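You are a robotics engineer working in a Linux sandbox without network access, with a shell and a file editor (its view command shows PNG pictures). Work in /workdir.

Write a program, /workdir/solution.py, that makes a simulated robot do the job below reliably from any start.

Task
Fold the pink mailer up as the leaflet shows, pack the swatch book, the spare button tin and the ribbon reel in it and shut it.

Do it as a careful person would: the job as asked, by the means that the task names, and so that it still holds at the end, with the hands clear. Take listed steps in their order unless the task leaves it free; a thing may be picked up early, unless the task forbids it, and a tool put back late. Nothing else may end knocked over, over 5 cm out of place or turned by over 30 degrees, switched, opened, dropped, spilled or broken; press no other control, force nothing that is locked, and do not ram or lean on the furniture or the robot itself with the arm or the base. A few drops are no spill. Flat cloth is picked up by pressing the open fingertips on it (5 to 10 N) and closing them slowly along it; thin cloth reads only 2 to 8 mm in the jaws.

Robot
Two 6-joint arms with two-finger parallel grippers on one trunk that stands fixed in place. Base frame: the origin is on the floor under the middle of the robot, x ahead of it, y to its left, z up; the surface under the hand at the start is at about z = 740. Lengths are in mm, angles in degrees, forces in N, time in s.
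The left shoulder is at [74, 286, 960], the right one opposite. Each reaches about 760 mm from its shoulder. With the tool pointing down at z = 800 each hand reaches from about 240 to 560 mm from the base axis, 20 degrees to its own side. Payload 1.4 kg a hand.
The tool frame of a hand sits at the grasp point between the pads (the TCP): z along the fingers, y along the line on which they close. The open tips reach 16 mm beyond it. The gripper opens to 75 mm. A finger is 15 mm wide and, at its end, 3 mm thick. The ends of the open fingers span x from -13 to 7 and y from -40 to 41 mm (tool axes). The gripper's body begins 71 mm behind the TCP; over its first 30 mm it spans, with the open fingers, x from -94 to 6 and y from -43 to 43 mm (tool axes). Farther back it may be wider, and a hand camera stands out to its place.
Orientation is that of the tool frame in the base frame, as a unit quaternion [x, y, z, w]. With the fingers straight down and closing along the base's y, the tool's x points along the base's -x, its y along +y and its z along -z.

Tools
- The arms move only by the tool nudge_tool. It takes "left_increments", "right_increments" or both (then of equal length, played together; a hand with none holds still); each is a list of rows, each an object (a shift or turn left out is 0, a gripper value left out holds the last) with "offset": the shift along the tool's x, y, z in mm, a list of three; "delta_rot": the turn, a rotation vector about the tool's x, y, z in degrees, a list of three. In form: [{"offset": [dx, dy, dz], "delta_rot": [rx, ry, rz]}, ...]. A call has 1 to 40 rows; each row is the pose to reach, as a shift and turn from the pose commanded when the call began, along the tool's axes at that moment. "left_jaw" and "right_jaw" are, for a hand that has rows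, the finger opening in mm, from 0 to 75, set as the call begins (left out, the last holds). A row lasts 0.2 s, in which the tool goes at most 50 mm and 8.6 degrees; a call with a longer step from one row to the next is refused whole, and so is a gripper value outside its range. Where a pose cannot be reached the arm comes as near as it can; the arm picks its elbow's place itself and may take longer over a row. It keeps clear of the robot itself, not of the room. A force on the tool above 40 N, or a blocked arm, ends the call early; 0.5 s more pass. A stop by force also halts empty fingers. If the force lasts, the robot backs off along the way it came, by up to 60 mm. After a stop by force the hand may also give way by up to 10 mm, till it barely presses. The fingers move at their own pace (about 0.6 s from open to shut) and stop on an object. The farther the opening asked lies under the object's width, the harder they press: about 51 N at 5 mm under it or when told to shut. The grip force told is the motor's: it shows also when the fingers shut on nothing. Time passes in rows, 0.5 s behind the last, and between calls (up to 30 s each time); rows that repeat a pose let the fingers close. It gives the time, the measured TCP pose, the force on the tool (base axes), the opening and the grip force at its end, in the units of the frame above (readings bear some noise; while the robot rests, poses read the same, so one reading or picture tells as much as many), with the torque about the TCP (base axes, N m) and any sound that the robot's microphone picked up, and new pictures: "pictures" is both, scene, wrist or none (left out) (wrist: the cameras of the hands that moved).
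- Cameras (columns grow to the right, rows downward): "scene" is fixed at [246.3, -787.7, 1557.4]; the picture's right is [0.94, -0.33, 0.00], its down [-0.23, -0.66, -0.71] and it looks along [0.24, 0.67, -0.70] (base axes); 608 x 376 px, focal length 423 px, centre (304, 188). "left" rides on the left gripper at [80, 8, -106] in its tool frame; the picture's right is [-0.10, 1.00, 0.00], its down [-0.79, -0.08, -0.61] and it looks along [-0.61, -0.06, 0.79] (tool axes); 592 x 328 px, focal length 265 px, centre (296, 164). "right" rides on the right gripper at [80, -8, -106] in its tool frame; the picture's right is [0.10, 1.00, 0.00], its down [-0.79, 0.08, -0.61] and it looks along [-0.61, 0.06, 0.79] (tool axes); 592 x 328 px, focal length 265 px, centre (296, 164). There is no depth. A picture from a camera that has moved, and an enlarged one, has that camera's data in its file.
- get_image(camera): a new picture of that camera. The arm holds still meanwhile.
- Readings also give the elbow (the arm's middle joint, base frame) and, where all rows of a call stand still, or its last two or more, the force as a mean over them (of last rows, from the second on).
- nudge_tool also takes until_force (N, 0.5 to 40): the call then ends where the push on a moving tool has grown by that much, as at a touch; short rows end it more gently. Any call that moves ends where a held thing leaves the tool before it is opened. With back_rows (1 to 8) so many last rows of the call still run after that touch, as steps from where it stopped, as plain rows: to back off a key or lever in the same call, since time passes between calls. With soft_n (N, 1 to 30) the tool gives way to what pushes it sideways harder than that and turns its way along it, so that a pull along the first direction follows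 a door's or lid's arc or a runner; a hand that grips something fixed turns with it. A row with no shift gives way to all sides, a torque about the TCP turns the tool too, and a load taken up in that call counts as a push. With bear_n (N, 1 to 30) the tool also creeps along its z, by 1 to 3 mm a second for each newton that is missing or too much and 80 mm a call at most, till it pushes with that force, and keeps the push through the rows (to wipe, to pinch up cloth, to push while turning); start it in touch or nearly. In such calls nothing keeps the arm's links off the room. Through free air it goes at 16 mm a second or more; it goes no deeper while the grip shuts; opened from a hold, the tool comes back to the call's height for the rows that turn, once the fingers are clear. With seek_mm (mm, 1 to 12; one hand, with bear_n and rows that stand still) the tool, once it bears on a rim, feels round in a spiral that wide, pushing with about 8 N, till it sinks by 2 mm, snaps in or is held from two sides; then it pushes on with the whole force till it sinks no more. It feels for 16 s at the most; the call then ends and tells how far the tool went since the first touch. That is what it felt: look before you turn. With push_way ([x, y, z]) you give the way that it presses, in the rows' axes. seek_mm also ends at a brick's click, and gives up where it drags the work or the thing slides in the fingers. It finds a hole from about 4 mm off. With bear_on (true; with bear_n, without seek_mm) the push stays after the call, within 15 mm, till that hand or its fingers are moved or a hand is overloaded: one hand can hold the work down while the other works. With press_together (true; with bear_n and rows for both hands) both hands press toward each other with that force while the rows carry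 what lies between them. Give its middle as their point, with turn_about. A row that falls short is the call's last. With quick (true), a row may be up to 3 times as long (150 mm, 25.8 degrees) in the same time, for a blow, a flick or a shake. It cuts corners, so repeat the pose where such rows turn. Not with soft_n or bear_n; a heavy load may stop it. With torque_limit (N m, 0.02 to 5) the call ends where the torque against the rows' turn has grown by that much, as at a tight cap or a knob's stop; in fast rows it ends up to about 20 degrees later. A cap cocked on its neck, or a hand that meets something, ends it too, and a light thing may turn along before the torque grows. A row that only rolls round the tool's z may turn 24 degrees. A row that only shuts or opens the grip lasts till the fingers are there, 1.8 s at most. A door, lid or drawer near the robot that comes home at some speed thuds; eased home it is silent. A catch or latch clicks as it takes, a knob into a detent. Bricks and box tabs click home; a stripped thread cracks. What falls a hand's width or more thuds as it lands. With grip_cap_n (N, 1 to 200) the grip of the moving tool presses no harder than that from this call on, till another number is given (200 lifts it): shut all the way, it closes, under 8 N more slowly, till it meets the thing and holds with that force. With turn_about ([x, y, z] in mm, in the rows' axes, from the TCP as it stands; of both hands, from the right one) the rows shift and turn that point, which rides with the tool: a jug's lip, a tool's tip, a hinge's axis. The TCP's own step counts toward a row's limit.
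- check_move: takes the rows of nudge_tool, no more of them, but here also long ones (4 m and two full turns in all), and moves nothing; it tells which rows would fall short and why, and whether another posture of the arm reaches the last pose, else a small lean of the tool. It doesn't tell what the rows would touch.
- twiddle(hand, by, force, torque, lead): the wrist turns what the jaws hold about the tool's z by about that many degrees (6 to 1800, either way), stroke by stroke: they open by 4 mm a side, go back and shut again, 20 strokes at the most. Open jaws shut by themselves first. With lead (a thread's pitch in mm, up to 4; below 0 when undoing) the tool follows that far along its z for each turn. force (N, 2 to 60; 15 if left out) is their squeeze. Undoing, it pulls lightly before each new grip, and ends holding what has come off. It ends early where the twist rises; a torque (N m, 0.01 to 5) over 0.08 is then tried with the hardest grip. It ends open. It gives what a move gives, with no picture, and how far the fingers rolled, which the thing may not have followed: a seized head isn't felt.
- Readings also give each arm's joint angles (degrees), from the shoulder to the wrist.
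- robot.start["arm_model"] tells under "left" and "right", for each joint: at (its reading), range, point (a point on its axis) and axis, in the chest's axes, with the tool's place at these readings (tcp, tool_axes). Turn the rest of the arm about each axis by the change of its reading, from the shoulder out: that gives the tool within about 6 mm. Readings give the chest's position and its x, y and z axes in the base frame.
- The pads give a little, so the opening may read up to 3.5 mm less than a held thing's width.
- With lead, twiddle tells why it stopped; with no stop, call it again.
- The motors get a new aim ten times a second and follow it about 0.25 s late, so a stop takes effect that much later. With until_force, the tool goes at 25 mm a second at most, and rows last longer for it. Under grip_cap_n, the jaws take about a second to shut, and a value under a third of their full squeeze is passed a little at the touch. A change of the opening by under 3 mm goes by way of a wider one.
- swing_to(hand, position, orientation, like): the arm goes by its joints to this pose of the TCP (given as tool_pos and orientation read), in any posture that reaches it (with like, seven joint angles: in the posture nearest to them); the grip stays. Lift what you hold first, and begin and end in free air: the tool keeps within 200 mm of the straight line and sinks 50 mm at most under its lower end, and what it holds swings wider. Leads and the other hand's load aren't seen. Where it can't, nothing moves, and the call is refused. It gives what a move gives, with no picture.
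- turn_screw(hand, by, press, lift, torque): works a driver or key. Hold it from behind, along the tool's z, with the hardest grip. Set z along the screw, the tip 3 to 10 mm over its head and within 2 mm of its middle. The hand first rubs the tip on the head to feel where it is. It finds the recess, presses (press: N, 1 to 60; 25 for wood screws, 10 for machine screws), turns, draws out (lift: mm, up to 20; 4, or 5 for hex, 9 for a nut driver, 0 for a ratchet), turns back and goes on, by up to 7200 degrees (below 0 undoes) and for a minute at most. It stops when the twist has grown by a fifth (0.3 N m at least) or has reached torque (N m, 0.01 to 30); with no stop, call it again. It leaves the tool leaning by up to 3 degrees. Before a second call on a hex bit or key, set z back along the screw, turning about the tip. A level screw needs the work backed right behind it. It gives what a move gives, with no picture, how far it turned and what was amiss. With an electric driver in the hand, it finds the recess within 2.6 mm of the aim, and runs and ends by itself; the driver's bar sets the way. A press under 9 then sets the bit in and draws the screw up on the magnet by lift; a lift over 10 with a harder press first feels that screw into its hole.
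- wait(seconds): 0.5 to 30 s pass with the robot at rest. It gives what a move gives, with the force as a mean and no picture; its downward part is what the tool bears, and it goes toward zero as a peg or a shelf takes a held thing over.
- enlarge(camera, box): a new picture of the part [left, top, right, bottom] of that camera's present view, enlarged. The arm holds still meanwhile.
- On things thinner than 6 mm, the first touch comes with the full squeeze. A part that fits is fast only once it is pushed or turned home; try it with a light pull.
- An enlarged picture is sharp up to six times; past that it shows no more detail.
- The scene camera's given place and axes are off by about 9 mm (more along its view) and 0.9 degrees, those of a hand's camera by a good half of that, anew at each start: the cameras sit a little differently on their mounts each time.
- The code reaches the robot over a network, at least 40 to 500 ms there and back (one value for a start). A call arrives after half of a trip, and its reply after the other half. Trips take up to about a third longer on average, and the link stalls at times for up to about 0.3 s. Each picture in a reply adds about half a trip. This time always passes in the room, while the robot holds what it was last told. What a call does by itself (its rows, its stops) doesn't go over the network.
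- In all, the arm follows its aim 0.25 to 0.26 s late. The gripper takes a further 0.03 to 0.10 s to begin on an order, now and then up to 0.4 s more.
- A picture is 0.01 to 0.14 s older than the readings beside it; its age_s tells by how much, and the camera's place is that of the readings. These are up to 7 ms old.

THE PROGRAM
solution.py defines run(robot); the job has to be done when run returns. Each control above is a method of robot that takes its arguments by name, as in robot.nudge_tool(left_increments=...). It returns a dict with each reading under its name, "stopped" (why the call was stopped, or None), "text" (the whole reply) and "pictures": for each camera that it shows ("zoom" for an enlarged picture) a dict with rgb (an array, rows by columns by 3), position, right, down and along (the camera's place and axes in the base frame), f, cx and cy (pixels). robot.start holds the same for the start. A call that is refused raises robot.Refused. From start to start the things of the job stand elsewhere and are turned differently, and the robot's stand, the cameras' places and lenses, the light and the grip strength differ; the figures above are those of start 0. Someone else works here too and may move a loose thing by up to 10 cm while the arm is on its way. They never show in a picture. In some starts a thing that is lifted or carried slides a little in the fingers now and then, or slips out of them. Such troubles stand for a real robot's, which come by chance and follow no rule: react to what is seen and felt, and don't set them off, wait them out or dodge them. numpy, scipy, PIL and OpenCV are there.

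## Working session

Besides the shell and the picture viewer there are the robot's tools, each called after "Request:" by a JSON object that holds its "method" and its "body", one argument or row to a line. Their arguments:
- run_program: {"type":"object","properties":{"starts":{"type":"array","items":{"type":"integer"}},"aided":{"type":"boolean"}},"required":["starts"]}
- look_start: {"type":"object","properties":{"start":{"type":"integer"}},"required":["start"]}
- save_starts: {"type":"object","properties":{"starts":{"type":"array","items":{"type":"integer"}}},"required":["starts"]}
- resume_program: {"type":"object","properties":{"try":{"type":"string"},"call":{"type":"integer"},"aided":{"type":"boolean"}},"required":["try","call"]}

Start 0 reads:
time_s: 0.0
left_tool_pos: [268.2, 46.8, 987.0]
left_orientation: [0.003, 1.0, -0.005, 0.0]
left_wrist_force: [-0.2, -0.5, 0.0]
left_wrist_torque: [-0.01, 0.03, 0.03]
left_opening: 75.1
left_grasp_force: 0.0
left_joint angles: [45.0, 18.6, 0.0, 81.3, 79.7, 89.6, 44.7]
left_elbow: [134.2, 226.1, 1209.9]
right_tool_pos: [316.8, -235.9, 950.8]
right_orientation: [-0.001, 1.0, -0.003, -0.001]
right_wrist_force: [0.6, -0.6, -1.2]
right_wrist_torque: [0.0, 0.01, 0.02]
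right_opening: 75.1
right_grasp_force: 0.0
right_joint angles: [12.2, 8.3, 0.0, 102.4, 69.5, 90.3, 12.1]
right_elbow: [116.9, -288.1, 1220.8]
chest position: [-0.0, -0.1, 960.0]
chest axes: [[1.0, 0.0, 0.0], [0.0, 1.0, 0.0], [0.0, 0.0, 1.0]]
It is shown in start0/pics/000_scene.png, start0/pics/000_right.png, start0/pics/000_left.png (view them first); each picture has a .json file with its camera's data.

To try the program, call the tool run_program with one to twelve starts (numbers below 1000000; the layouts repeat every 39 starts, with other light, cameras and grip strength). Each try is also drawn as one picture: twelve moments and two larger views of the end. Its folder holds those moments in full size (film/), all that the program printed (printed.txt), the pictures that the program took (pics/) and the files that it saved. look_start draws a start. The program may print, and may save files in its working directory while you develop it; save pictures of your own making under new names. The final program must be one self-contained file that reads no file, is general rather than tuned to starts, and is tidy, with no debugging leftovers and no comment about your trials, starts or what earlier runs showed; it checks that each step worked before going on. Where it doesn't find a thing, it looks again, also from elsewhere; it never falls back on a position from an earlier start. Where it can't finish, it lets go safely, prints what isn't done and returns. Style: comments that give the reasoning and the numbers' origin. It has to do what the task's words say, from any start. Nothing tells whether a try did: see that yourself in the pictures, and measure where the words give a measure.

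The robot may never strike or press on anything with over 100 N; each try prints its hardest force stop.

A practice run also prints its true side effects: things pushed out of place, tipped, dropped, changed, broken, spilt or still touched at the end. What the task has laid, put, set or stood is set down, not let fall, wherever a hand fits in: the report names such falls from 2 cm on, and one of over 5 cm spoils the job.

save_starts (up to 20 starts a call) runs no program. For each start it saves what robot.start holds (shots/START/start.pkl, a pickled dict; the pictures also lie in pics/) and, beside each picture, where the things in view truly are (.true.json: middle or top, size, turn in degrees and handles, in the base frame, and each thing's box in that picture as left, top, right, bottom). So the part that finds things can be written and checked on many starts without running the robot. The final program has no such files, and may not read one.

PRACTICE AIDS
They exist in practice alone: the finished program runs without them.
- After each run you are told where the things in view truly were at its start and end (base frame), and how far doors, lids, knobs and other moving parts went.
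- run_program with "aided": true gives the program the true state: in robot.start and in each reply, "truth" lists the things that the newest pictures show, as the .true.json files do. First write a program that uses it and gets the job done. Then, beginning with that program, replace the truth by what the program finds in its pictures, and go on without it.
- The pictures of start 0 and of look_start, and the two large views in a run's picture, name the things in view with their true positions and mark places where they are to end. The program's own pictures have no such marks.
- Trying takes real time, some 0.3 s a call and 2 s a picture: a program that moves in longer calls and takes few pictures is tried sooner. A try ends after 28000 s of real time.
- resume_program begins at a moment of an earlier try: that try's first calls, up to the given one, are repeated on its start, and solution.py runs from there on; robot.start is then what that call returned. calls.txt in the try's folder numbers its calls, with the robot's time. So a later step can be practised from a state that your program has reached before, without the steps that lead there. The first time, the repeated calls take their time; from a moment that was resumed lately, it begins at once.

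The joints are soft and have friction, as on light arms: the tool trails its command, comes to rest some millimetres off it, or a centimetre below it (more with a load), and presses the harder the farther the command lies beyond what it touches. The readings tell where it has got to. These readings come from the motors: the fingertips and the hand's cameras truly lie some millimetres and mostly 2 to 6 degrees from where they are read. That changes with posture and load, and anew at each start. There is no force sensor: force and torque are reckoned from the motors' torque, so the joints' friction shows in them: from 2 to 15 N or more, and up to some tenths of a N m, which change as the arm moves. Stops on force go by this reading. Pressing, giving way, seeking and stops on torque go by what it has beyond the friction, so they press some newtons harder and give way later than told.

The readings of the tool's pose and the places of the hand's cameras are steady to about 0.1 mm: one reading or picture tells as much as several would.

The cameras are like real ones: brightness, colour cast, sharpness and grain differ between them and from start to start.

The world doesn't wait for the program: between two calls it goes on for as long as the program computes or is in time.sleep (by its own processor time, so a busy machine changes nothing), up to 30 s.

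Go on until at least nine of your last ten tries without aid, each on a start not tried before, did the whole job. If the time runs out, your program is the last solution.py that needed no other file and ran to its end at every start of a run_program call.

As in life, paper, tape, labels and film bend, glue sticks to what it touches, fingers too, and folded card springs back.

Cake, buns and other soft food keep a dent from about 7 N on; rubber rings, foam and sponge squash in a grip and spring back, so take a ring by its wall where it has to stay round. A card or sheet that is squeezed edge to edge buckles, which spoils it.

```bash
cd /workdir; ls -laR . | head -50; for f in start0/pics/*.json; do echo $f; cat $f; echo; done; nproc; free -g; python3 --version
```

```text
.:
total 16
drwxr-xr-x  4 agent agent 4096 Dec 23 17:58 .
drwxr-xr-x 22 root  root  4096 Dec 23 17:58 ..
drwxr-xr-x  2 agent agent 4096 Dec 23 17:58 pics
drwxr-xr-x  3 agent agent 4096 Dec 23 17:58 start0

./pics:
total 8
drwxr-xr-x 2 agent agent 4096 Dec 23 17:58 .
drwxr-xr-x 4 agent agent 4096 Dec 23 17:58 ..

./start0:
total 12
drwxr-xr-x 3 agent agent 4096 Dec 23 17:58 .
drwxr-xr-x 4 agent agent 4096 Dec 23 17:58 ..
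drwxr-xr-x 2 agent agent 4096 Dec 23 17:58 pics

./start0/pics:
total 884
drwxr-xr-x 2 agent agent   4096 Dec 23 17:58 .
drwxr-xr-x 3 agent agent   4096 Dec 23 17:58 ..
-rw-r--r-- 1 agent agent    197 Jan  1  1970 000_left.json
-rw-r--r-- 1 agent agent 270724 Jan  1  1970 000_left.png
-rw-r--r-- 1 agent agent    197 Jan  1  1970 000_right.json
-rw-r--r-- 1 agent agent 266592 Jan  1  1970 000_right.png
-rw-r--r-- 1 agent agent    196 Jan  1  1970 000_scene.json
-rw-r--r-- 1 agent agent 336960 Jan  1  1970 000_scene.png
start0/pics/000_left.json
{"position": [188.8, 56.3, 1093.6], "right": [0.1015, 0.9948, -0.0105], "down": [0.7863, -0.0737, 0.6135], "along": [0.6095, -0.0705, -0.7896], "f": 264.8, "cx": 296.0, "cy": 164.0, "age_s": 0.047}
start0/pics/000_right.json
{"position": [237.2, -241.8, 1056.1], "right": [-0.0994, 0.995, -0.0057], "down": [0.7876, 0.0821, 0.6107], "along": [0.6082, 0.0562, -0.7918], "f": 264.8, "cx": 296.0, "cy": 164.0, "age_s": 0.048}
start0/pics/000_scene.json
{"position": [246.3, -787.7, 1557.4], "right": [0.9439, -0.3303, 0.0], "down": [-0.231, -0.6601, -0.7147], "along": [0.2361, 0.6746, -0.6994], "f": 422.7, "cx": 304.0, "cy": 188.0, "age_s": 0.089}
2
               total        used        free      shared  buff/cache   available
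Mem:               3           0           3           0           0           3
Swap:              0           0           0
Python 3.13.15
```

View /workdir/start0/pics/000_scene.png

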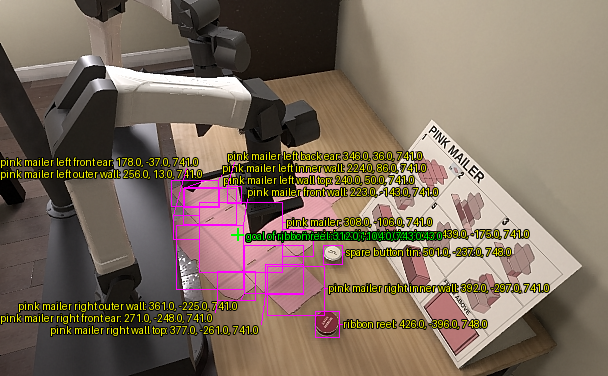

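View /workdir/start0/pics/000_right.png

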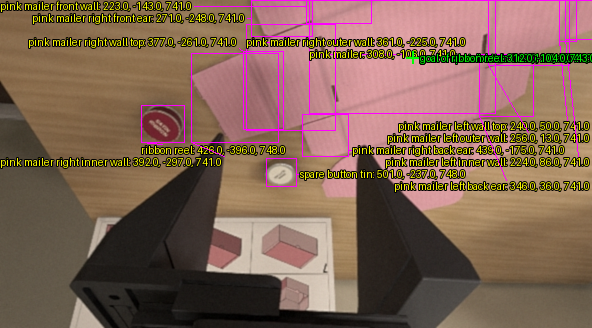

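View /workdir/start0/pics/000_left.png

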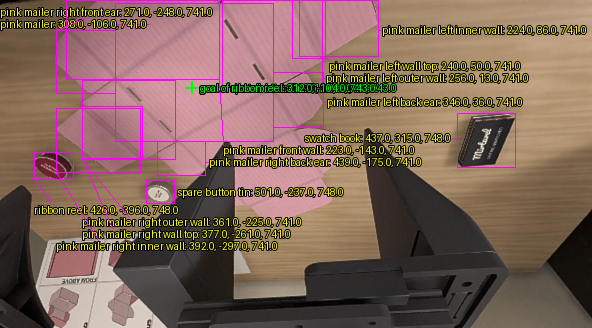

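Request:
{"method": "save_starts", "body": {
  "starts": [0,1,2,3,4,5,6,7,8,9,10,11,12,13,14,15,16,17,18,19]
}}

```text
shots/0: start.pkl, pics/000_scene.true.json, pics/000_right.true.json, pics/000_left.true.json
shots/1: start.pkl, pics/000_scene.true.json, pics/000_right.true.json, pics/000_left.true.json
shots/2: start.pkl, pics/000_scene.true.json, pics/000_right.true.json, pics/000_left.true.json
shots/3: start.pkl, pics/000_scene.true.json, pics/000_right.true.json, pics/000_left.true.json
shots/4: start.pkl, pics/000_scene.true.json, pics/000_right.true.json, pics/000_left.true.json
shots/5: start.pkl, pics/000_scene.true.json, pics/000_right.true.json, pics/000_left.true.json
shots/6: start.pkl, pics/000_scene.true.json, pics/000_right.true.json, pics/000_left.true.json
shots/7: start.pkl, pics/000_scene.true.json, pics/000_right.true.json, pics/000_left.true.json
shots/8: start.pkl, pics/000_scene.true.json, pics/000_right.true.json, pics/000_left.true.json
shots/9: start.pkl, pics/000_scene.true.json, pics/000_right.true.json, pics/000_left.true.json
shots/10: start.pkl, pics/000_scene.true.json, pics/000_right.true.json, pics/000_left.true.json
shots/11: start.pkl, pics/000_scene.true.json, pics/000_right.true.json, pics/000_left.true.json
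shots/12: start.pkl, pics/000_scene.true.json, pics/000_right.true.json, pics/000_left.true.json
shots/13: start.pkl, pics/000_scene.true.json, pics/000_right.true.json, pics/000_left.true.json
shots/14: start.pkl, pics/000_scene.true.json, pics/000_right.true.json, pics/000_left.true.json
shots/15: start.pkl, pics/000_scene.true.json, pics/000_right.true.json, pics/000_left.true.json
shots/16: start.pkl, pics/000_scene.true.json, pics/000_right.true.json, pics/000_left.true.json
shots/17: start.pkl, pics/000_scene.true.json, pics/000_right.true.json, pics/000_left.true.json
shots/18: start.pkl, pics/000_scene.true.json, pics/000_right.true.json, pics/000_left.true.json
shots/19: start.pkl, pics/000_scene.true.json, pics/000_right.true.json, pics/000_left.true.json
```

```bash
cd /workdir; ls -R shots/0; cat shots/0/pics/000_scene.true.json; echo; python3 -c "
import pickle
d=pickle.load(open('shots/0/start.pkl','rb'))
for k,v in d.items():
    if k=='pictures':
        for c,p in v.items(): print(c,{a:(b if a!='rgb' else b.shape) for a,b in p.items()})
    else: print(k,repr(v))
"
```

```text
shots/0:
pics
start.pkl

shots/0/pics:
000_left.json
000_left.png
000_left.true.json
000_right.json
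000_right.png
000_right.true.json
000_scene.json
000_scene.png
000_scene.true.json
{"time_s": 0.0, "things": [{"name": "pink mailer", "centre": [308.0, -106.0, 741.0], "size": [186.0, 113.0, 3.0], "yaw": -66.0, "tilt": 0, "foot_top_z": [740.0, 743.0], "box": [199, 202, 282, 272]}, {"name": "swatch book", "centre": [437.0, 315.0, 748.0], "size": [85.0, 52.0, 16.0], "yaw": -179.0, "tilt": 0, "foot_top_z": [740.0, 756.0]}, {"name": "pink mailer inside", "top": [312.0, -104.0, 743.0], "size": [142.0, 86.0], "yaw": -66.0}, {"name": "spare button tin", "centre": [501.0, -237.0, 748.0], "size": [46.0, 46.0, 16.0], "yaw": -41.0, "tilt": 0, "foot_top_z": [740.0, 756.0], "box": [323, 245, 342, 264]}, {"name": "ribbon reel", "centre": [426.0, -396.0, 748.0], "size": [48.0, 48.0, 16.0], "yaw": 37.0, "tilt": 0, "foot_top_z": [740.0, 756.0], "box": [315, 311, 339, 337]}, {"name": "pink mailer right outer wall", "centre": [361.0, -225.0, 741.0], "moves": "turns", "axis": [-0.92, -0.4, 0.0], "pivot": [346.0, -191.0, 741.0], "now": -0.0, "shut_open": [90.0, 0.0], "box": [244, 245, 303, 293]}, {"name": "pink mailer right front ear", "centre": [271.0, -248.0, 741.0], "handles": [[282.0, -264.0, 741.0]], "moves": "turns", "axis": [-0.92, -0.4, 0.0], "pivot": [259.0, -226.0, 741.0], "now": -0.0, "shut_open": [90.0, 0.0], "box": [217, 271, 255, 300]}, {"name": "pink mailer right wall top", "centre": [377.0, -261.0, 741.0], "moves": "turns", "axis": [-0.92, -0.4, 0.0], "pivot": [375.0, -258.0, 741.0], "now": 0.0, "shut_open": [90.0, 0.0], "box": [265, 264, 303, 294]}, {"name": "pink mailer right inner wall", "centre": [392.0, -297.0, 741.0], "handles": [[404.0, -323.0, 741.0]], "moves": "turns", "axis": [-0.92, -0.4, 0.0], "pivot": [378.0, -264.0, 741.0], "now": 0.0, "shut_open": [90.0, 0.0],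 "box": [267, 266, 324, 315]}, {"name": "pink mailer left wall top", "centre": [240.0, 50.0, 741.0], "moves": "turns", "axis": [0.92, 0.4, 0.0], "pivot": [242.0, 46.0, 741.0], "now": 0.0, "shut_open": [90.0, 0.0], "box": [184, 187, 219, 207]}, {"name": "pink mailer front wall", "centre": [223.0, -143.0, 741.0], "moves": "turns", "axis": [-0.4, 0.92, 0.0], "pivot": [257.0, -129.0, 741.0], "now": -0.0, "shut_open": [90.0, 0.0], "box": [176, 225, 243, 289]}, {"name": "pink mailer left outer wall", "centre": [256.0, 13.0, 741.0], "moves": "turns", "axis": [0.92, 0.4, 0.0], "pivot": [271.0, -20.0, 741.0], "now": -0.0, "shut_open": [90.0, 0.0], "box": [183, 188, 236, 224]}, {"name": "pink mailer right back ear", "centre": [439.0, -175.0, 741.0], "handles": [[443.0, -194.0, 741.0]], "moves": "turns", "axis": [-0.92, -0.4, 0.0], "pivot": [430.0, -151.0, 741.0], "now": 0.0, "shut_open": [90.0, 0.0], "box": [282, 229, 313, 256]}, {"name": "pink mailer left inner wall", "centre": [224.0, 86.0, 741.0], "handles": [[213.0, 112.0, 741.0]], "moves": "turns", "axis": [0.92, 0.4, 0.0], "pivot": [239.0, 53.0, 741.0], "now": 0.0, "shut_open": [90.0, 0.0], "box": [171, 180, 218, 206]}, {"name": "pink mailer left back ear", "centre": [346.0, 36.0, 741.0], "handles": [[335.0, 52.0, 741.0]], "moves": "turns", "axis": [0.92, 0.4, 0.0], "pivot": [358.0, 14.0, 741.0], "now": 0.0, "shut_open": [90.0, 0.0], "box": [227, 186, 241, 203]}, {"name": "pink mailer left front ear", "centre": [178.0, -37.0, 741.0], "handles": [[174.0, -18.0, 741.0]], "moves": "turns", "axis": [0.92, 0.4, 0.0], "pivot": [186.0, -61.0, 741.0], "now": -0.0, "shut_open": [90.0, 0.0], "box": [173, 215, 199, 239]}]}
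stopped None
text 'time_s: 0.0\nleft_tool_pos: [268.2, 46.8, 987.0]\nleft_orientation: [0.003, 1.0, -0.005, 0.0]\nleft_wrist_force: [-0.2, -0.5, 0.0]\nleft_wrist_torque: [-0.01, 0.03, 0.03]\nleft_opening: 75.1\nleft_grasp_force: 0.0\nleft_joint angles: [45.0, 18.6, 0.0, 81.3, 79.7, 89.6, 44.7]\nleft_elbow: [134.2, 226.1, 1209.9]\nright_tool_pos: [316.8, -235.9, 950.8]\nright_orientation: [-0.001, 1.0, -0.003, -0.001]\nright_wrist_force: [0.6, -0.6, -1.2]\nright_wrist_torque: [0.0, 0.01, 0.02]\nright_opening: 75.1\nright_grasp_force: 0.0\nright_joint angles: [12.2, 8.3, 0.0, 102.4, 69.5, 90.3, 12.1]\nright_elbow: [116.9, -288.1, 1220.8]\nchest position: [-0.0, -0.1, 960.0]\nchest axes: [[1.0, 0.0, 0.0], [0.0, 1.0, 0.0], [0.0, 0.0, 1.0]]'
time_s 0.0
left_tool_pos [268.2, 46.8, 987.0]
left_orientation [0.003, 1.0, -0.005, 0.0]
left_wrist_force [-0.2, -0.5, 0.0]
left_wrist_torque [-0.01, 0.03, 0.03]
left_opening 75.1
left_grasp_force 0.0
left_joint angles [45.0, 18.6, 0.0, 81.3, 79.7, 89.6, 44.7]
left_elbow [134.2, 226.1, 1209.9]
right_tool_pos [316.8, -235.9, 950.8]
right_orientation [-0.001, 1.0, -0.003, -0.001]
right_wrist_force [0.6, -0.6, -1.2]
right_wrist_torque [0.0, 0.01, 0.02]
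right_opening 75.1
right_grasp_force 0.0
right_joint angles [12.2, 8.3, 0.0, 102.4, 69.5, 90.3, 12.1]
right_elbow [116.9, -288.1, 1220.8]
chest position [-0.0, -0.1, 960.0]
chest axes [[1.0, 0.0, 0.0], [0.0, 1.0, 0.0], [0.0, 0.0, 1.0]]
scene {'position': array([ 246.3, -787.7, 1557.4]), 'right': array([ 0.9439, -0.3303,  0.    ]), 'down': array([-0.231 , -0.6601, -0.7147]), 'along': array([ 0.2361,  0.6746, -0.6994]), 'f': 422.7, 'cx': 304.0, 'cy': 188.0, 'age_s': 0.089, 'rgb': (376, 608, 3)}
right {'position': array([ 237.2, -241.8, 1056.1]), 'right': array([-0.0994,  0.995 , -0.0057]), 'down': array([0.7876, 0.0821, 0.6107]), 'along': array([ 0.6082,  0.0562, -0.7918]), 'f': 264.8, 'cx': 296.0, 'cy': 164.0, 'age_s': 0.048, 'rgb': (328, 592, 3)}
left {'position': array([ 188.8,   56.3, 1093.6]), 'right': array([ 0.1015,  0.9948, -0.0105]), 'down': array([ 0.7863, -0.0737,  0.6135]), 'along': array([ 0.6095, -0.0705, -0.7896]), 'f': 264.8, 'cx': 296.0, 'cy': 164.0, 'age_s': 0.047, 'rgb': (328, 592, 3)}
arm_model {'left': {'at': [44.98, 18.59, 0.0, 81.28, 79.71, 89.57, 44.7], 'range': [[-148.0, 173.0], [-88.0, 118.0], [0.0, 0.0], [2.0, 175.0], [-88.0, 88.0], [2.0, 178.0], [-118.0, 118.0]], 'point': [[60.0, 300.0, -40.9], [74.1, 285.8, 0.0], [74.1, 285.8, 0.0], [133.7, 226.3, 250.2], [311.7, 48.5, 267.3], [340.0, 20.2, 193.6], [312.1, 47.7, 158.0]], 'axis': [[0.0, 0.0, -1.0], [0.7068, 0.7074, 0.0], [0.0, 0.0, 0.0], [0.7068, 0.7074, 0.0], [0.7068, 0.7074, 0.0], [0.7074, -0.7068, 0.0072], [0.0003, 0.0104, 0.9999]], 'slides': [False, False, False, False, False, False, False], 'tcp': [268.1, 46.6, 27.0], 'tool_axes': [[-1.0, 0.0048, 0.0002], [0.0048, 0.9999, -0.0104], [-0.0003, -0.0104, -0.9999]]}, 'right': {'at': [12.2, 8.26, 0.0, 102.4, 69.54, 90.29, 12.14], 'range': [[-148.0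, 173.0], [-88.0, 118.0], [0.0, 0.0], [2.0, 175.0], [-88.0, 88.0], [2.0, 178.0], [-118.0, 118.0]], 'point': [[60.0, -300.0, -40.9], [79.5, -295.7, 0.0], [79.5, -295.7, 0.0], [116.6, -287.7, 261.3], [361.4, -234.8, 231.0], [399.7, -226.5, 156.9], [361.1, -235.1, 121.7]], 'axis': [[0.0, 0.0, 1.0], [-0.2113, 0.9774, 0.0], [0.0, 0.0, 0.0], [-0.2113, 0.9774, 0.0], [-0.2113, 0.9774, 0.0], [-0.9774, -0.2113, 0.0033], [-0.0022, -0.0056, -1.0]], 'slides': [False, False, False, False, False, False, False], 'tcp': [316.8, -235.9, -9.2], 'tool_axes': [[-1.0, -0.001, 0.0022], [-0.001, 1.0, -0.0056], [-0.0022, -0.0056, -1.0]]}}
```

Request:
{"method": "save_starts", "body": {
  "starts": [20,21,22,23,24,25,26,27,28,29,30,31,32,33,34,35,36,37,38]
}}

```text
shots/20: start.pkl, pics/000_scene.true.json, pics/000_right.true.json, pics/000_left.true.json
shots/21: start.pkl, pics/000_scene.true.json, pics/000_right.true.json, pics/000_left.true.json
shots/22: start.pkl, pics/000_scene.true.json, pics/000_right.true.json, pics/000_left.true.json
shots/23: start.pkl, pics/000_scene.true.json, pics/000_right.true.json, pics/000_left.true.json
shots/24: start.pkl, pics/000_scene.true.json, pics/000_right.true.json, pics/000_left.true.json
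shots/25: start.pkl, pics/000_scene.true.json, pics/000_right.true.json, pics/000_left.true.json
shots/26: start.pkl, pics/000_scene.true.json, pics/000_right.true.json, pics/000_left.true.json
shots/27: start.pkl, pics/000_scene.true.json, pics/000_right.true.json, pics/000_left.true.json
shots/28: start.pkl, pics/000_scene.true.json, pics/000_right.true.json, pics/000_left.true.json
shots/29: start.pkl, pics/000_scene.true.json, pics/000_right.true.json, pics/000_left.true.json
shots/30: start.pkl, pics/000_scene.true.json, pics/000_right.true.json, pics/000_left.true.json
shots/31: start.pkl, pics/000_scene.true.json, pics/000_right.true.json, pics/000_left.true.json
shots/32: start.pkl, pics/000_scene.true.json, pics/000_right.true.json, pics/000_left.true.json
shots/33: start.pkl, pics/000_scene.true.json, pics/000_right.true.json, pics/000_left.true.json
shots/34: start.pkl, pics/000_scene.true.json, pics/000_right.true.json, pics/000_left.true.json
shots/35: start.pkl, pics/000_scene.true.json, pics/000_right.true.json, pics/000_left.true.json
shots/36: start.pkl, pics/000_scene.true.json, pics/000_right.true.json, pics/000_left.true.json
shots/37: start.pkl, pics/000_scene.true.json, pics/000_right.true.json, pics/000_left.true.json
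shots/38: start.pkl, pics/000_scene.true.json, pics/000_right.true.json, pics/000_left.true.json
```

```bash
cd /workdir; mkdir -p dev; cat > dev/sheet.py <<'E'
import pickle,numpy as np,json
from PIL import Image,ImageDraw
for b in range(0,39,9):
    W=Image.new('RGB',(608*3,376*3))
    for i,s in enumerate(range(b,min(b+9,39))):
        d=pickle.load(open(f'shots/{s}/start.pkl','rb'))
        im=Image.fromarray(d['pictures']['scene']['rgb']); ImageDraw.Draw(im).text((5,5),str(s),fill=(255,255,0))
        W.paste(im,(608*(i%3),376*(i//3)))
    W.save(f'dev/sheet{b}.png')
for s in range(39):
    T={}
    for c in ['scene','left','right']:
        for t in json.load(open(f'shots/{s}/pics/000_{c}.true.json'))['things']: T[t['name']]=t
    def f(n):
        t=T.get(n)
        return f"{t.get('centre',t.get('top'))} {t['size']} {t['yaw']}" if t else None
    print(s,f('pink mailer'),T['pink mailer inside']['size'],'|',f('swatch book'),'|',f('spare button tin'),'|',f('ribbon reel'), [n for n in T if not n.startswith('pink mailer') and n not in('swatch book','spare button tin','ribbon reel')])
E
python3 dev/sheet.py | sed 's/\.0//g'
```

```text
0 [308, -106, 741] [186, 113, 3] -66 [142, 86] | [437, 315, 748] [85, 52, 16] -179 | [501, -237, 748] [46, 46, 16] -41 | [426, -396, 748] [48, 48, 16] 37 []
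1 [345, -17, 741] [186, 113, 3] -91 [142, 86] | [463, 406, 748] [85, 52, 16] 6 | [465, -368, 748] [46, 46, 16] -126 | [474, -256, 748] [48, 48, 16] 5 []
2 [360, 117, 741] [186, 113, 3] -78 [142, 86] | [403, 454, 748] [85, 52, 16] -42 | [284, -92, 748] [46, 46, 16] -62 | [473, -288, 748] [48, 48, 16] 83 []
3 [366, -72, 741] [186, 113, 3] -28 [142, 86] | [286, 309, 748] [85, 52, 16] 80 | [520, -279, 748] [46, 46, 16] 148 | [334, -289, 748] [48, 48, 16] -130 []
4 [354, -69, 741] [186, 113, 3] -75 [142, 86] | [309, 319, 748] [85, 52, 16] -56 | [376, -366, 748] [46, 46, 16] 28 | [568, -219, 748] [48, 48, 16] 117 []
5 [462, 91, 741] [186, 113, 3] -11 [142, 86] | [350, 376, 748] [85, 52, 16] 20 | [583, -149, 748] [46, 46, 16] 105 | [510, -219, 748] [48, 48, 16] 72 []
6 [420, -69, 741] [186, 113, 3] -56 [142, 86] | [352, 321, 748] [85, 52, 16] -46 | [318, -422, 748] [46, 46, 16] 166 | [492, -421, 748] [48, 48, 16] 71 []
7 [518, 87, 741] [186, 113, 3] 9 [142, 86] | [339, 550, 748] [85, 52, 16] -156 | [488, -276, 748] [46, 46, 16] -45 | [400, -218, 748] [48, 48, 16] -94 []
8 [455, 207, 741] [186, 113, 3] -9 [142, 86] | [315, 510, 748] [85, 52, 16] 5 | [479, -171, 748] [46, 46, 16] 6 | [503, -343, 748] [48, 48, 16] -170 []
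9 [285, 12, 741] [186, 113, 3] -100 [142, 86] | [472, 306, 748] [85, 52, 16] 27 | [467, -245, 748] [46, 46, 16] 173 | [328, -317, 748] [48, 48, 16] 107 []
10 [477, 13, 741] [186, 113, 3] -158 [142, 86] | [334, 255, 748] [85, 52, 16] 78 | [377, -386, 748] [46, 46, 16] 22 | [344, -183, 748] [48, 48, 16] -162 []
11 [421, 38, 741] [186, 113, 3] -71 [142, 86] | [475, 311, 748] [85, 52, 16] -41 | [312, -234, 748] [46, 46, 16] -13 | [398, -268, 748] [48, 48, 16] -17 []
12 [407, 86, 741] [186, 113, 3] -61 [142, 86] | [347, 465, 748] [85, 52, 16] -83 | [417, -173, 748] [46, 46, 16] 153 | [287, -219, 748] [48, 48, 16] 4 []
13 [397, -66, 741] [186, 113, 3] -79 [142, 86] | [392, 347, 748] [85, 52, 16] 140 | [330, -305, 748] [46, 46, 16] -123 | [568, -297, 748] [48, 48, 16] -144 []
14 [400, 16, 741] [186, 113, 3] -104 [142, 86] | [383, 391, 748] [85, 52, 16] 45 | [329, -287, 748] [46, 46, 16] -170 | [558, -221, 748] [48, 48, 16] -163 []
15 [359, 21, 741] [186, 113, 3] -78 [142, 86] | [436, 341, 748] [85, 52, 16] -110 | [519, -206, 748] [46, 46, 16] 67 | [386, -317, 748] [48, 48, 16] 162 []
16 [399, 109, 741] [186, 113, 3] -14 [142, 86] | [300, 452, 748] [85, 52, 16] 52 | [408, -145, 748] [46, 46, 16] -2 | [335, -71, 748] [48, 48, 16] -163 []
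17 [442, 132, 741] [186, 113, 3] -78 [142, 86] | [348, 433, 748] [85, 52, 16] 154 | [393, -122, 748] [46, 46, 16] -169 | [376, -256, 748] [48, 48, 16] -157 []
18 [332, -60, 741] [186, 113, 3] -53 [142, 86] | [290, 272, 748] [85, 52, 16] -103 | [240, -338, 748] [46, 46, 16] -17 | [409, -421, 748] [48, 48, 16] 44 []
19 [451, 152, 741] [186, 113, 3] -51 [142, 86] | [427, 470, 748] [85, 52, 16] 175 | [423, -271, 748] [46, 46, 16] 20 | [437, -350, 748] [48, 48, 16] -91 []
20 [320, 1, 741] [186, 113, 3] -88 [142, 86] | [516, 305, 748] [85, 52, 16] 72 | [236, -213, 748] [46, 46, 16] -39 | [472, -276, 748] [48, 48, 16] -47 []
21 [401, 76, 741] [186, 113, 3] -114 [142, 86] | [378, 419, 748] [85, 52, 16] 96 | [334, -435, 748] [46, 46, 16] 62 | [378, -239, 748] [48, 48, 16] -78 []
22 [480, 119, 741] [186, 113, 3] -67 [142, 86] | [265, 307, 748] [85, 52, 16] -130 | [409, -236, 748] [46, 46, 16] -43 | [486, -363, 748] [48, 48, 16] 120 []
23 [403, -35, 741] [186, 113, 3] -67 [142, 86] | [444, 338, 748] [85, 52, 16] 4 | [296, -288, 748] [46, 46, 16] 21 | [414, -282, 748] [48, 48, 16] -50 []
24 [439, 136, 741] [186, 113, 3] -174 [142, 86] | [332, 355, 748] [85, 52, 16] -39 | [335, -294, 748] [46, 46, 16] 151 | [574, -188, 748] [48, 48, 16] -143 []
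25 [449, 128, 741] [186, 113, 3] 166 [142, 86] | [321, 336, 748] [85, 52, 16] 129 | [258, -246, 748] [46, 46, 16] 20 | [243, -145, 748] [48, 48, 16] -75 []
26 [421, 25, 741] [186, 113, 3] -100 [142, 86] | [326, 299, 748] [85, 52, 16] -29 | [329, -436, 748] [46, 46, 16] 43 | [519, -372, 748] [48, 48, 16] -119 []
27 [394, -29, 741] [186, 113, 3] -65 [142, 86] | [390, 272, 748] [85, 52, 16] 88 | [323, -272, 748] [46, 46, 16] -15 | [536, -369, 748] [48, 48, 16] -169 []
28 [415, -72, 741] [186, 113, 3] -78 [142, 86] | [305, 291, 748] [85, 52, 16] -41 | [347, -296, 748] [46, 46, 16] 13 | [547, -382, 748] [48, 48, 16] 130 []
29 [305, -90, 741] [186, 113, 3] -99 [142, 86] | [300, 247, 748] [85, 52, 16] -90 | [368, -366, 748] [46, 46, 16] 92 | [525, -336, 748] [48, 48, 16] -66 []
30 [460, 18, 741] [186, 113, 3] -42 [142, 86] | [356, 301, 748] [85, 52, 16] -101 | [385, -255, 748] [46, 46, 16] 111 | [491, -324, 748] [48, 48, 16] 40 []
31 [383, 109, 741] [186, 113, 3] -61 [142, 86] | [445, 527, 748] [85, 52, 16] -136 | [329, -224, 748] [46, 46, 16] 24 | [424, -225, 748] [48, 48, 16] -14 []
32 [468, 211, 741] [186, 113, 3] -12 [142, 86] | [341, 574, 748] [85, 52, 16] 33 | [546, -160, 748] [46, 46, 16] 21 | [323, -21, 748] [48, 48, 16] 93 []
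33 [383, 31, 741] [186, 113, 3] -82 [142, 86] | [352, 351, 748] [85, 52, 16] -55 | [433, -304, 748] [46, 46, 16] 30 | [561, -203, 748] [48, 48, 16] 109 []
34 [443, 79, 741] [186, 113, 3] -168 [142, 86] | [327, 409, 748] [85, 52, 16] 166 | [304, -221, 748] [46, 46, 16] 171 | [383, -239, 748] [48, 48, 16] 21 []
35 [366, 128, 741] [186, 113, 3] -72 [142, 86] | [508, 424, 748] [85, 52, 16] 176 | [504, -158, 748] [46, 46, 16] -114 | [373, -211, 748] [48, 48, 16] 100 []
36 [411, 67, 741] [186, 113, 3] -89 [142, 86] | [556, 295, 748] [85, 52, 16] -53 | [301, -125, 748] [46, 46, 16] -85 | [342, -296, 748] [48, 48, 16] -170 []
37 [390, -27, 741] [186, 113, 3] -120 [142, 86] | [412, 349, 748] [85, 52, 16] 24 | [496, -347, 748] [46, 46, 16] -126 | [340, -332, 748] [48, 48, 16] -81 []
38 [373, 97, 741] [186, 113, 3] -159 [142, 86] | [419, 321, 748] [85, 52, 16] 165 | [370, -286, 748] [46, 46, 16] -176 | [528, -265, 748] [48, 48, 16] 109 []
```

View /workdir/dev/sheet0.png

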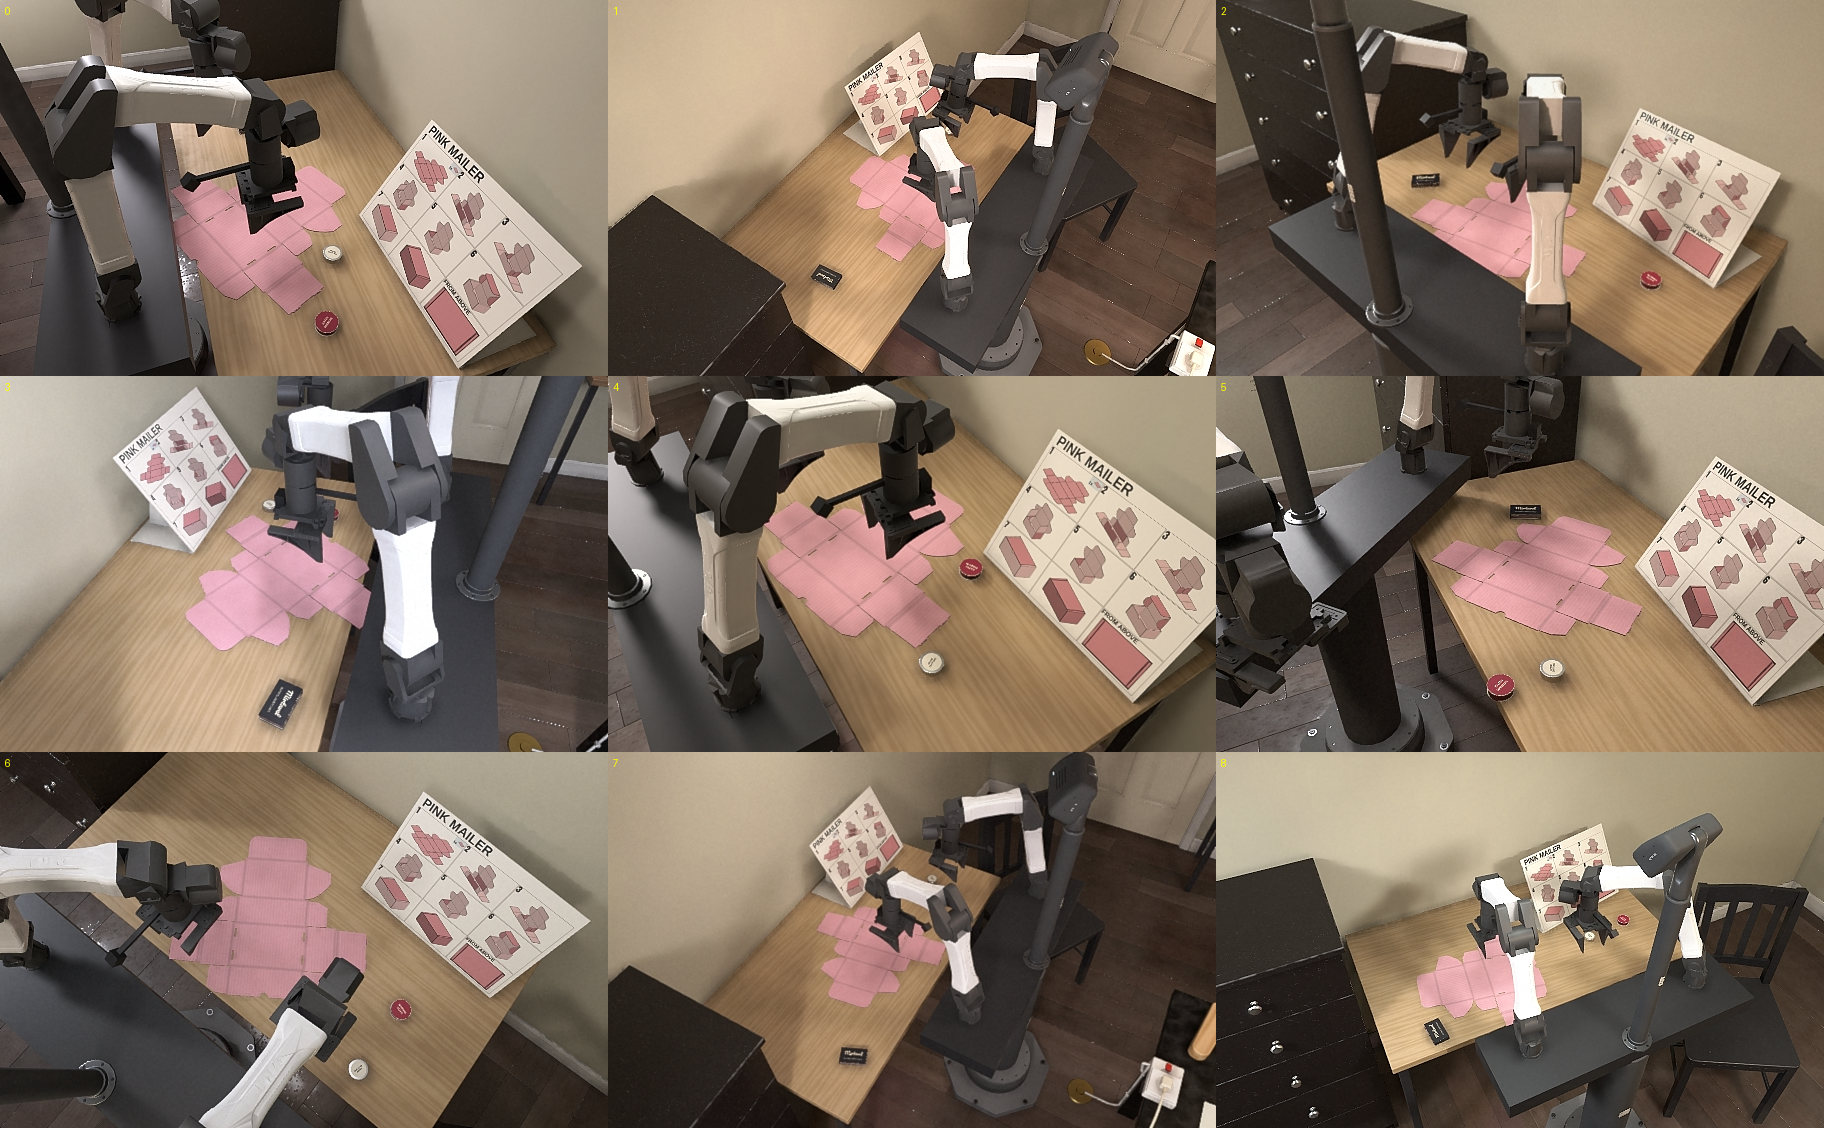

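```bash
cd /workdir; cat > solution.py <<'E'
import numpy as np
from PIL import Image
def run(robot):
    boxes=[(370,50,608,330),(420,50,530,150),(470,100,580,200),(530,140,608,240),(385,110,475,200),(440,150,530,240),(490,200,580,290),(375,150,465,240),(410,190,500,280),(460,230,560,330),(140,110,400,290)]
    for i,b in enumerate(boxes):
        r=robot.enlarge(camera='scene',box=list(b))
        p=r['pictures']['zoom']
        print({k:(v if k!='rgb' else v.shape) for k,v in p.items()})
        Image.fromarray(p['rgb']).save(f'z{i}.png')
    print(r['text'])
    print([m for m in dir(robot) if not m.startswith('_')])
E
```

```text
(no output)
```

Request:
{"method": "run_program", "body": {
  "starts": [4],
  "aided": true
}}

```text
start 4: the program ran to its end; ended at 6 s after 11 calls; force stops 0; side effects: none; picture: runs/003_start4/film.png
truly, at the start (base frame, mm): pink mailer middle [354.0, -69.0, 741.0], turned -75.0 degrees; swatch book middle [309.0, 319.0, 748.0], turned -56.0 degrees; pink mailer inside top [358.0, -68.0, 743.0], turned -75.0 degrees; spare button tin middle [376.0, -366.0, 748.0], turned 28.0 degrees; ribbon reel middle [568.0, -219.0, 748.0], turned 117.0 degrees; pink mailer right outer wall middle [389.0, -195.0, 741.0], turned to -0.0 degrees (shut 90.0, open 0.0); pink mailer right wall top middle [399.0, -233.0, 741.0], turned to 0.0 degrees (shut 90.0, open 0.0); pink mailer left front ear middle [235.0, 17.0, 741.0], turned to -0.0 degrees (shut 90.0, open 0.0); pink mailer left outer wall middle [320.0, 56.0, 741.0], turned to -0.0 degrees (shut 90.0, open 0.0); pink mailer left wall top middle [309.0, 94.0, 741.0], turned to 0.0 degrees (shut 90.0, open 0.0); pink mailer right front ear middle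 [296.0, -205.0, 741.0], turned to -0.0 degrees (shut 90.0, open 0.0); pink mailer right inner wall middle [410.0, -271.0, 741.0], turned to 0.0 degrees (shut 90.0, open 0.0); pink mailer left inner wall middle [299.0, 132.0, 741.0], turned to 0.0 degrees (shut 90.0, open 0.0); pink mailer right back ear middle [473.0, -156.0, 741.0], turned to 0.0 degrees (shut 90.0, open 0.0); pink mailer front wall middle [265.0, -94.0, 741.0], turned to -0.0 degrees (shut 90.0, open 0.0); pink mailer left back ear middle [412.0, 66.0, 741.0], turned to 0.0 degrees (shut 90.0, open 0.0)
truly, at the end (base frame, mm): pink mailer middle [354.0, -69.0, 741.0], turned -75.0 degrees; swatch book middle [309.0, 319.0, 748.0], turned -56.0 degrees; pink mailer inside top [358.0, -68.0, 743.0], turned -75.0 degrees; spare button tin middle [376.0, -366.0, 748.0], turned 28.0 degrees; ribbon reel middle [568.0, -219.0, 748.0], turned 117.0 degrees; pink mailer right outer wall middle [389.0, -195.0, 741.0], turned to -0.0 degrees (shut 90.0, open 0.0); pink mailer right wall top middle [399.0, -233.0, 741.0], turned to 0.0 degrees (shut 90.0, open 0.0); pink mailer left front ear middle [235.0, 17.0, 741.0], turned to -0.0 degrees (shut 90.0, open 0.0); pink mailer left outer wall middle [320.0, 56.0, 741.0], turned to -0.0 degrees (shut 90.0, open 0.0); pink mailer left wall top middle [309.0, 94.0, 741.0], turned to 0.0 degrees (shut 90.0, open 0.0); pink mailer right front ear middle [296.0, -205.0, 741.0], turned to -0.0 degrees (shut 90.0, open 0.0); pink mailer right inner wall middle [410.0, -271.0, 741.0], turned to 0.0 degrees (shut 90.0, open 0.0); pink mailer left inner wall middle [299.0, 132.0, 741.0], turned to 0.0 degrees (shut 90.0, open 0.0); pink mailer right back ear middle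 [473.0, -156.0, 741.0], turned to 0.0 degrees (shut 90.0, open 0.0); pink mailer front wall middle [265.0, -94.0, 741.0], turned to -0.0 degrees (shut 90.0, open 0.0); pink mailer left back ear middle [412.0, 66.0, 741.0], turned to 0.0 degrees (shut 90.0, open 0.0)
truly, parts that move: pink mailer right outer wall turns from 90 (shut) to 0 (open) degrees: -0 at the start, -0 to -0 on the way, -0 at the end; pink mailer right wall top turns from 90 (shut) to 0 (open) degrees: 0 at the start, 0 to 0 on the way, 0 at the end; pink mailer left front ear turns from 90 (shut) to 0 (open) degrees: -0 at the start, -0 to -0 on the way, -0 at the end; pink mailer left outer wall turns from 90 (shut) to 0 (open) degrees: -0 at the start, -0 to -0 on the way, -0 at the end; pink mailer left wall top turns from 90 (shut) to 0 (open) degrees: 0 at the start, 0 to 0 on the way, 0 at the end; pink mailer right front ear turns from 90 (shut) to 0 (open) degrees: -0 at the start, -0 to -0 on the way, -0 at the end; pink mailer right inner wall turns from 90 (shut) to 0 (open) degrees: 0 at the start, 0 to 0 on the way, 0 at the end; pink mailer left inner wall turns from 90 (shut) to 0 (open) degrees: 0 at the start, 0 to 0 on the way, 0 at the end
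ray([ 0.3305,  0.5492, -0.7676]), 'f': 1942.1, 'cx': -339.0, 'cy': 518.9, 'age_s': 0.062, 'rgb': (376, 608, 3)}
{'position': array([ 107.9, -756.9, 1593.2]), 'right': array([ 0.8568, -0.5157,  0.    ]), 'down': array([-0.3958, -0.6576, -0.641 ]), 'along': array([ 0.3305,  0.5492, -0.7676]), 'f': 1942.1, 'cx': -527.0, 'cy': 330.9, 'age_s': 0.084, 'rgb': (376, 608, 3)}
{'position': array([ 107.9, -756.9, 1593.2]), 'right': array([ 0.8568, -0.5157,  0.    ]), 'down': array([-0.3958, -0.6576, -0.641 ]), 'along': array([ 0.3305,  0.5492, -0.7676]), 'f': 1942.1, 'cx': -535.0, 'cy': 180.5, 'age_s': 0.072, 'rgb': (376, 608, 3)}
{'position': array([ 107.9, -756.9, 1593.2]), 'right': array([ 0.8568, -0.5157,  0.    ]), 'down': array([-0.3958, -0.6576, -0.641 ]), 'along': array([ 0.3305,  0.5492, -0.7676]), 'f': 2157.9, 'cx': -222.4, 'cy': 325.9, 'age_s': 0.094, 'rgb': (376, 608, 3)}
{'position': array([ 107.9, -756.9, 1593.2]), 'right': array([ 0.8568, -0.5157,  0.    ]), 'down': array([-0.3958, -0.6576, -0.641 ]), 'along': array([ 0.3305,  0.5492, -0.7676]), 'f': 2157.9, 'cx': -452.2, 'cy': 158.8, 'age_s': 0.072, 'rgb': (376, 608, 3)}
{'position': array([ 107.9, -756.9, 1593.2]), 'right': array([ 0.8568, -0.5157,  0.    ]), 'down': array([-0.3958, -0.6576, -0.641 ]), 'along': array([ 0.3305,  0.5492, -0.7676]), 'f': 2157.9, 'cx': -661.1, 'cy': -50.1, 'age_s': 0.084, 'rgb': (376, 608, 3)}
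{'position': array([ 107.9, -756.9, 1593.2]), 'right': array([ 0.8568, -0.5157,  0.    ]), 'down': array([-0.3958, -0.6576, -0.641 ]), 'along': array([ 0.3305,  0.5492, -0.7676]), 'f': 2157.9, 'cx': -180.6, 'cy': 158.8, 'age_s': 0.085, 'rgb': (376, 608, 3)}
{'position': array([ 107.9, -756.9, 1593.2]), 'right': array([ 0.8568, -0.5157,  0.    ]), 'down': array([-0.3958, -0.6576, -0.641 ]), 'along': array([ 0.3305,  0.5492, -0.7676]), 'f': 2157.9, 'cx': -326.8, 'cy': -8.4, 'age_s': 0.074, 'rgb': (376, 608, 3)}
{'position': array([ 107.9, -756.9, 1593.2]), 'right': array([ 0.8568, -0.5157,  0.    ]), 'down': array([-0.3958, -0.6576, -0.641 ]), 'along': array([ 0.3305,  0.5492, -0.7676]), 'f': 1942.1, 'cx': -470.6, 'cy': -157.9, 'age_s': 0.062, 'rgb': (376, 608, 3)}
{'position': array([ 107.9, -756.9, 1593.2]), 'right': array([ 0.8568, -0.5157,  0.    ]), 'down': array([-0.3958, -0.6576, -0.641 ]), 'along': array([ 0.3305,  0.5492, -0.7676]), 'f': 1079.0, 'cx': 375.0, 'cy': 162.9, 'age_s': 0.084, 'rgb': (376, 608, 3)}
2.09 times; it has an f, cx and cy of its own
['Refused', 'start']
```

```bash
cd /workdir; ls -R runs/003_start4 | head -60; python3 -c "
from PIL import Image
W=Image.new('RGB',(608*3,376*4))
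for i in range(11): W.paste(Image.open(f'runs/003_start4/z{i}.png'),(608*(i%3),376*(i//3)))
W.save('dev/a.png')"
```

```text
runs/003_start4:
calls.txt
film
film.png
pics
printed.txt
solution.py
z0.png
z1.png
z10.png
z2.png
z3.png
z4.png
z5.png
z6.png
z7.png
z8.png
z9.png

runs/003_start4/film:
00_0s.png
01_0s.png
02_0s.png
03_5s.png
04_5s.png
05_5s.png
06_5s.png
07_5s.png
08_5s.png
09_6s.png
10_6s.png
11_6s.png

runs/003_start4/pics:
000_left.json
000_left.png
000_right.json
000_right.png
000_scene.json
000_scene.png
001_zoom.json
001_zoom.png
002_zoom.json
002_zoom.png
003_zoom.json
003_zoom.png
004_zoom.json
004_zoom.png
005_zoom.json
005_zoom.png
006_zoom.json
006_zoom.png
007_zoom.json
007_zoom.png
008_zoom.json
008_zoom.png
009_zoom.json
009_zoom.png
010_zoom.json
010_zoom.png
```

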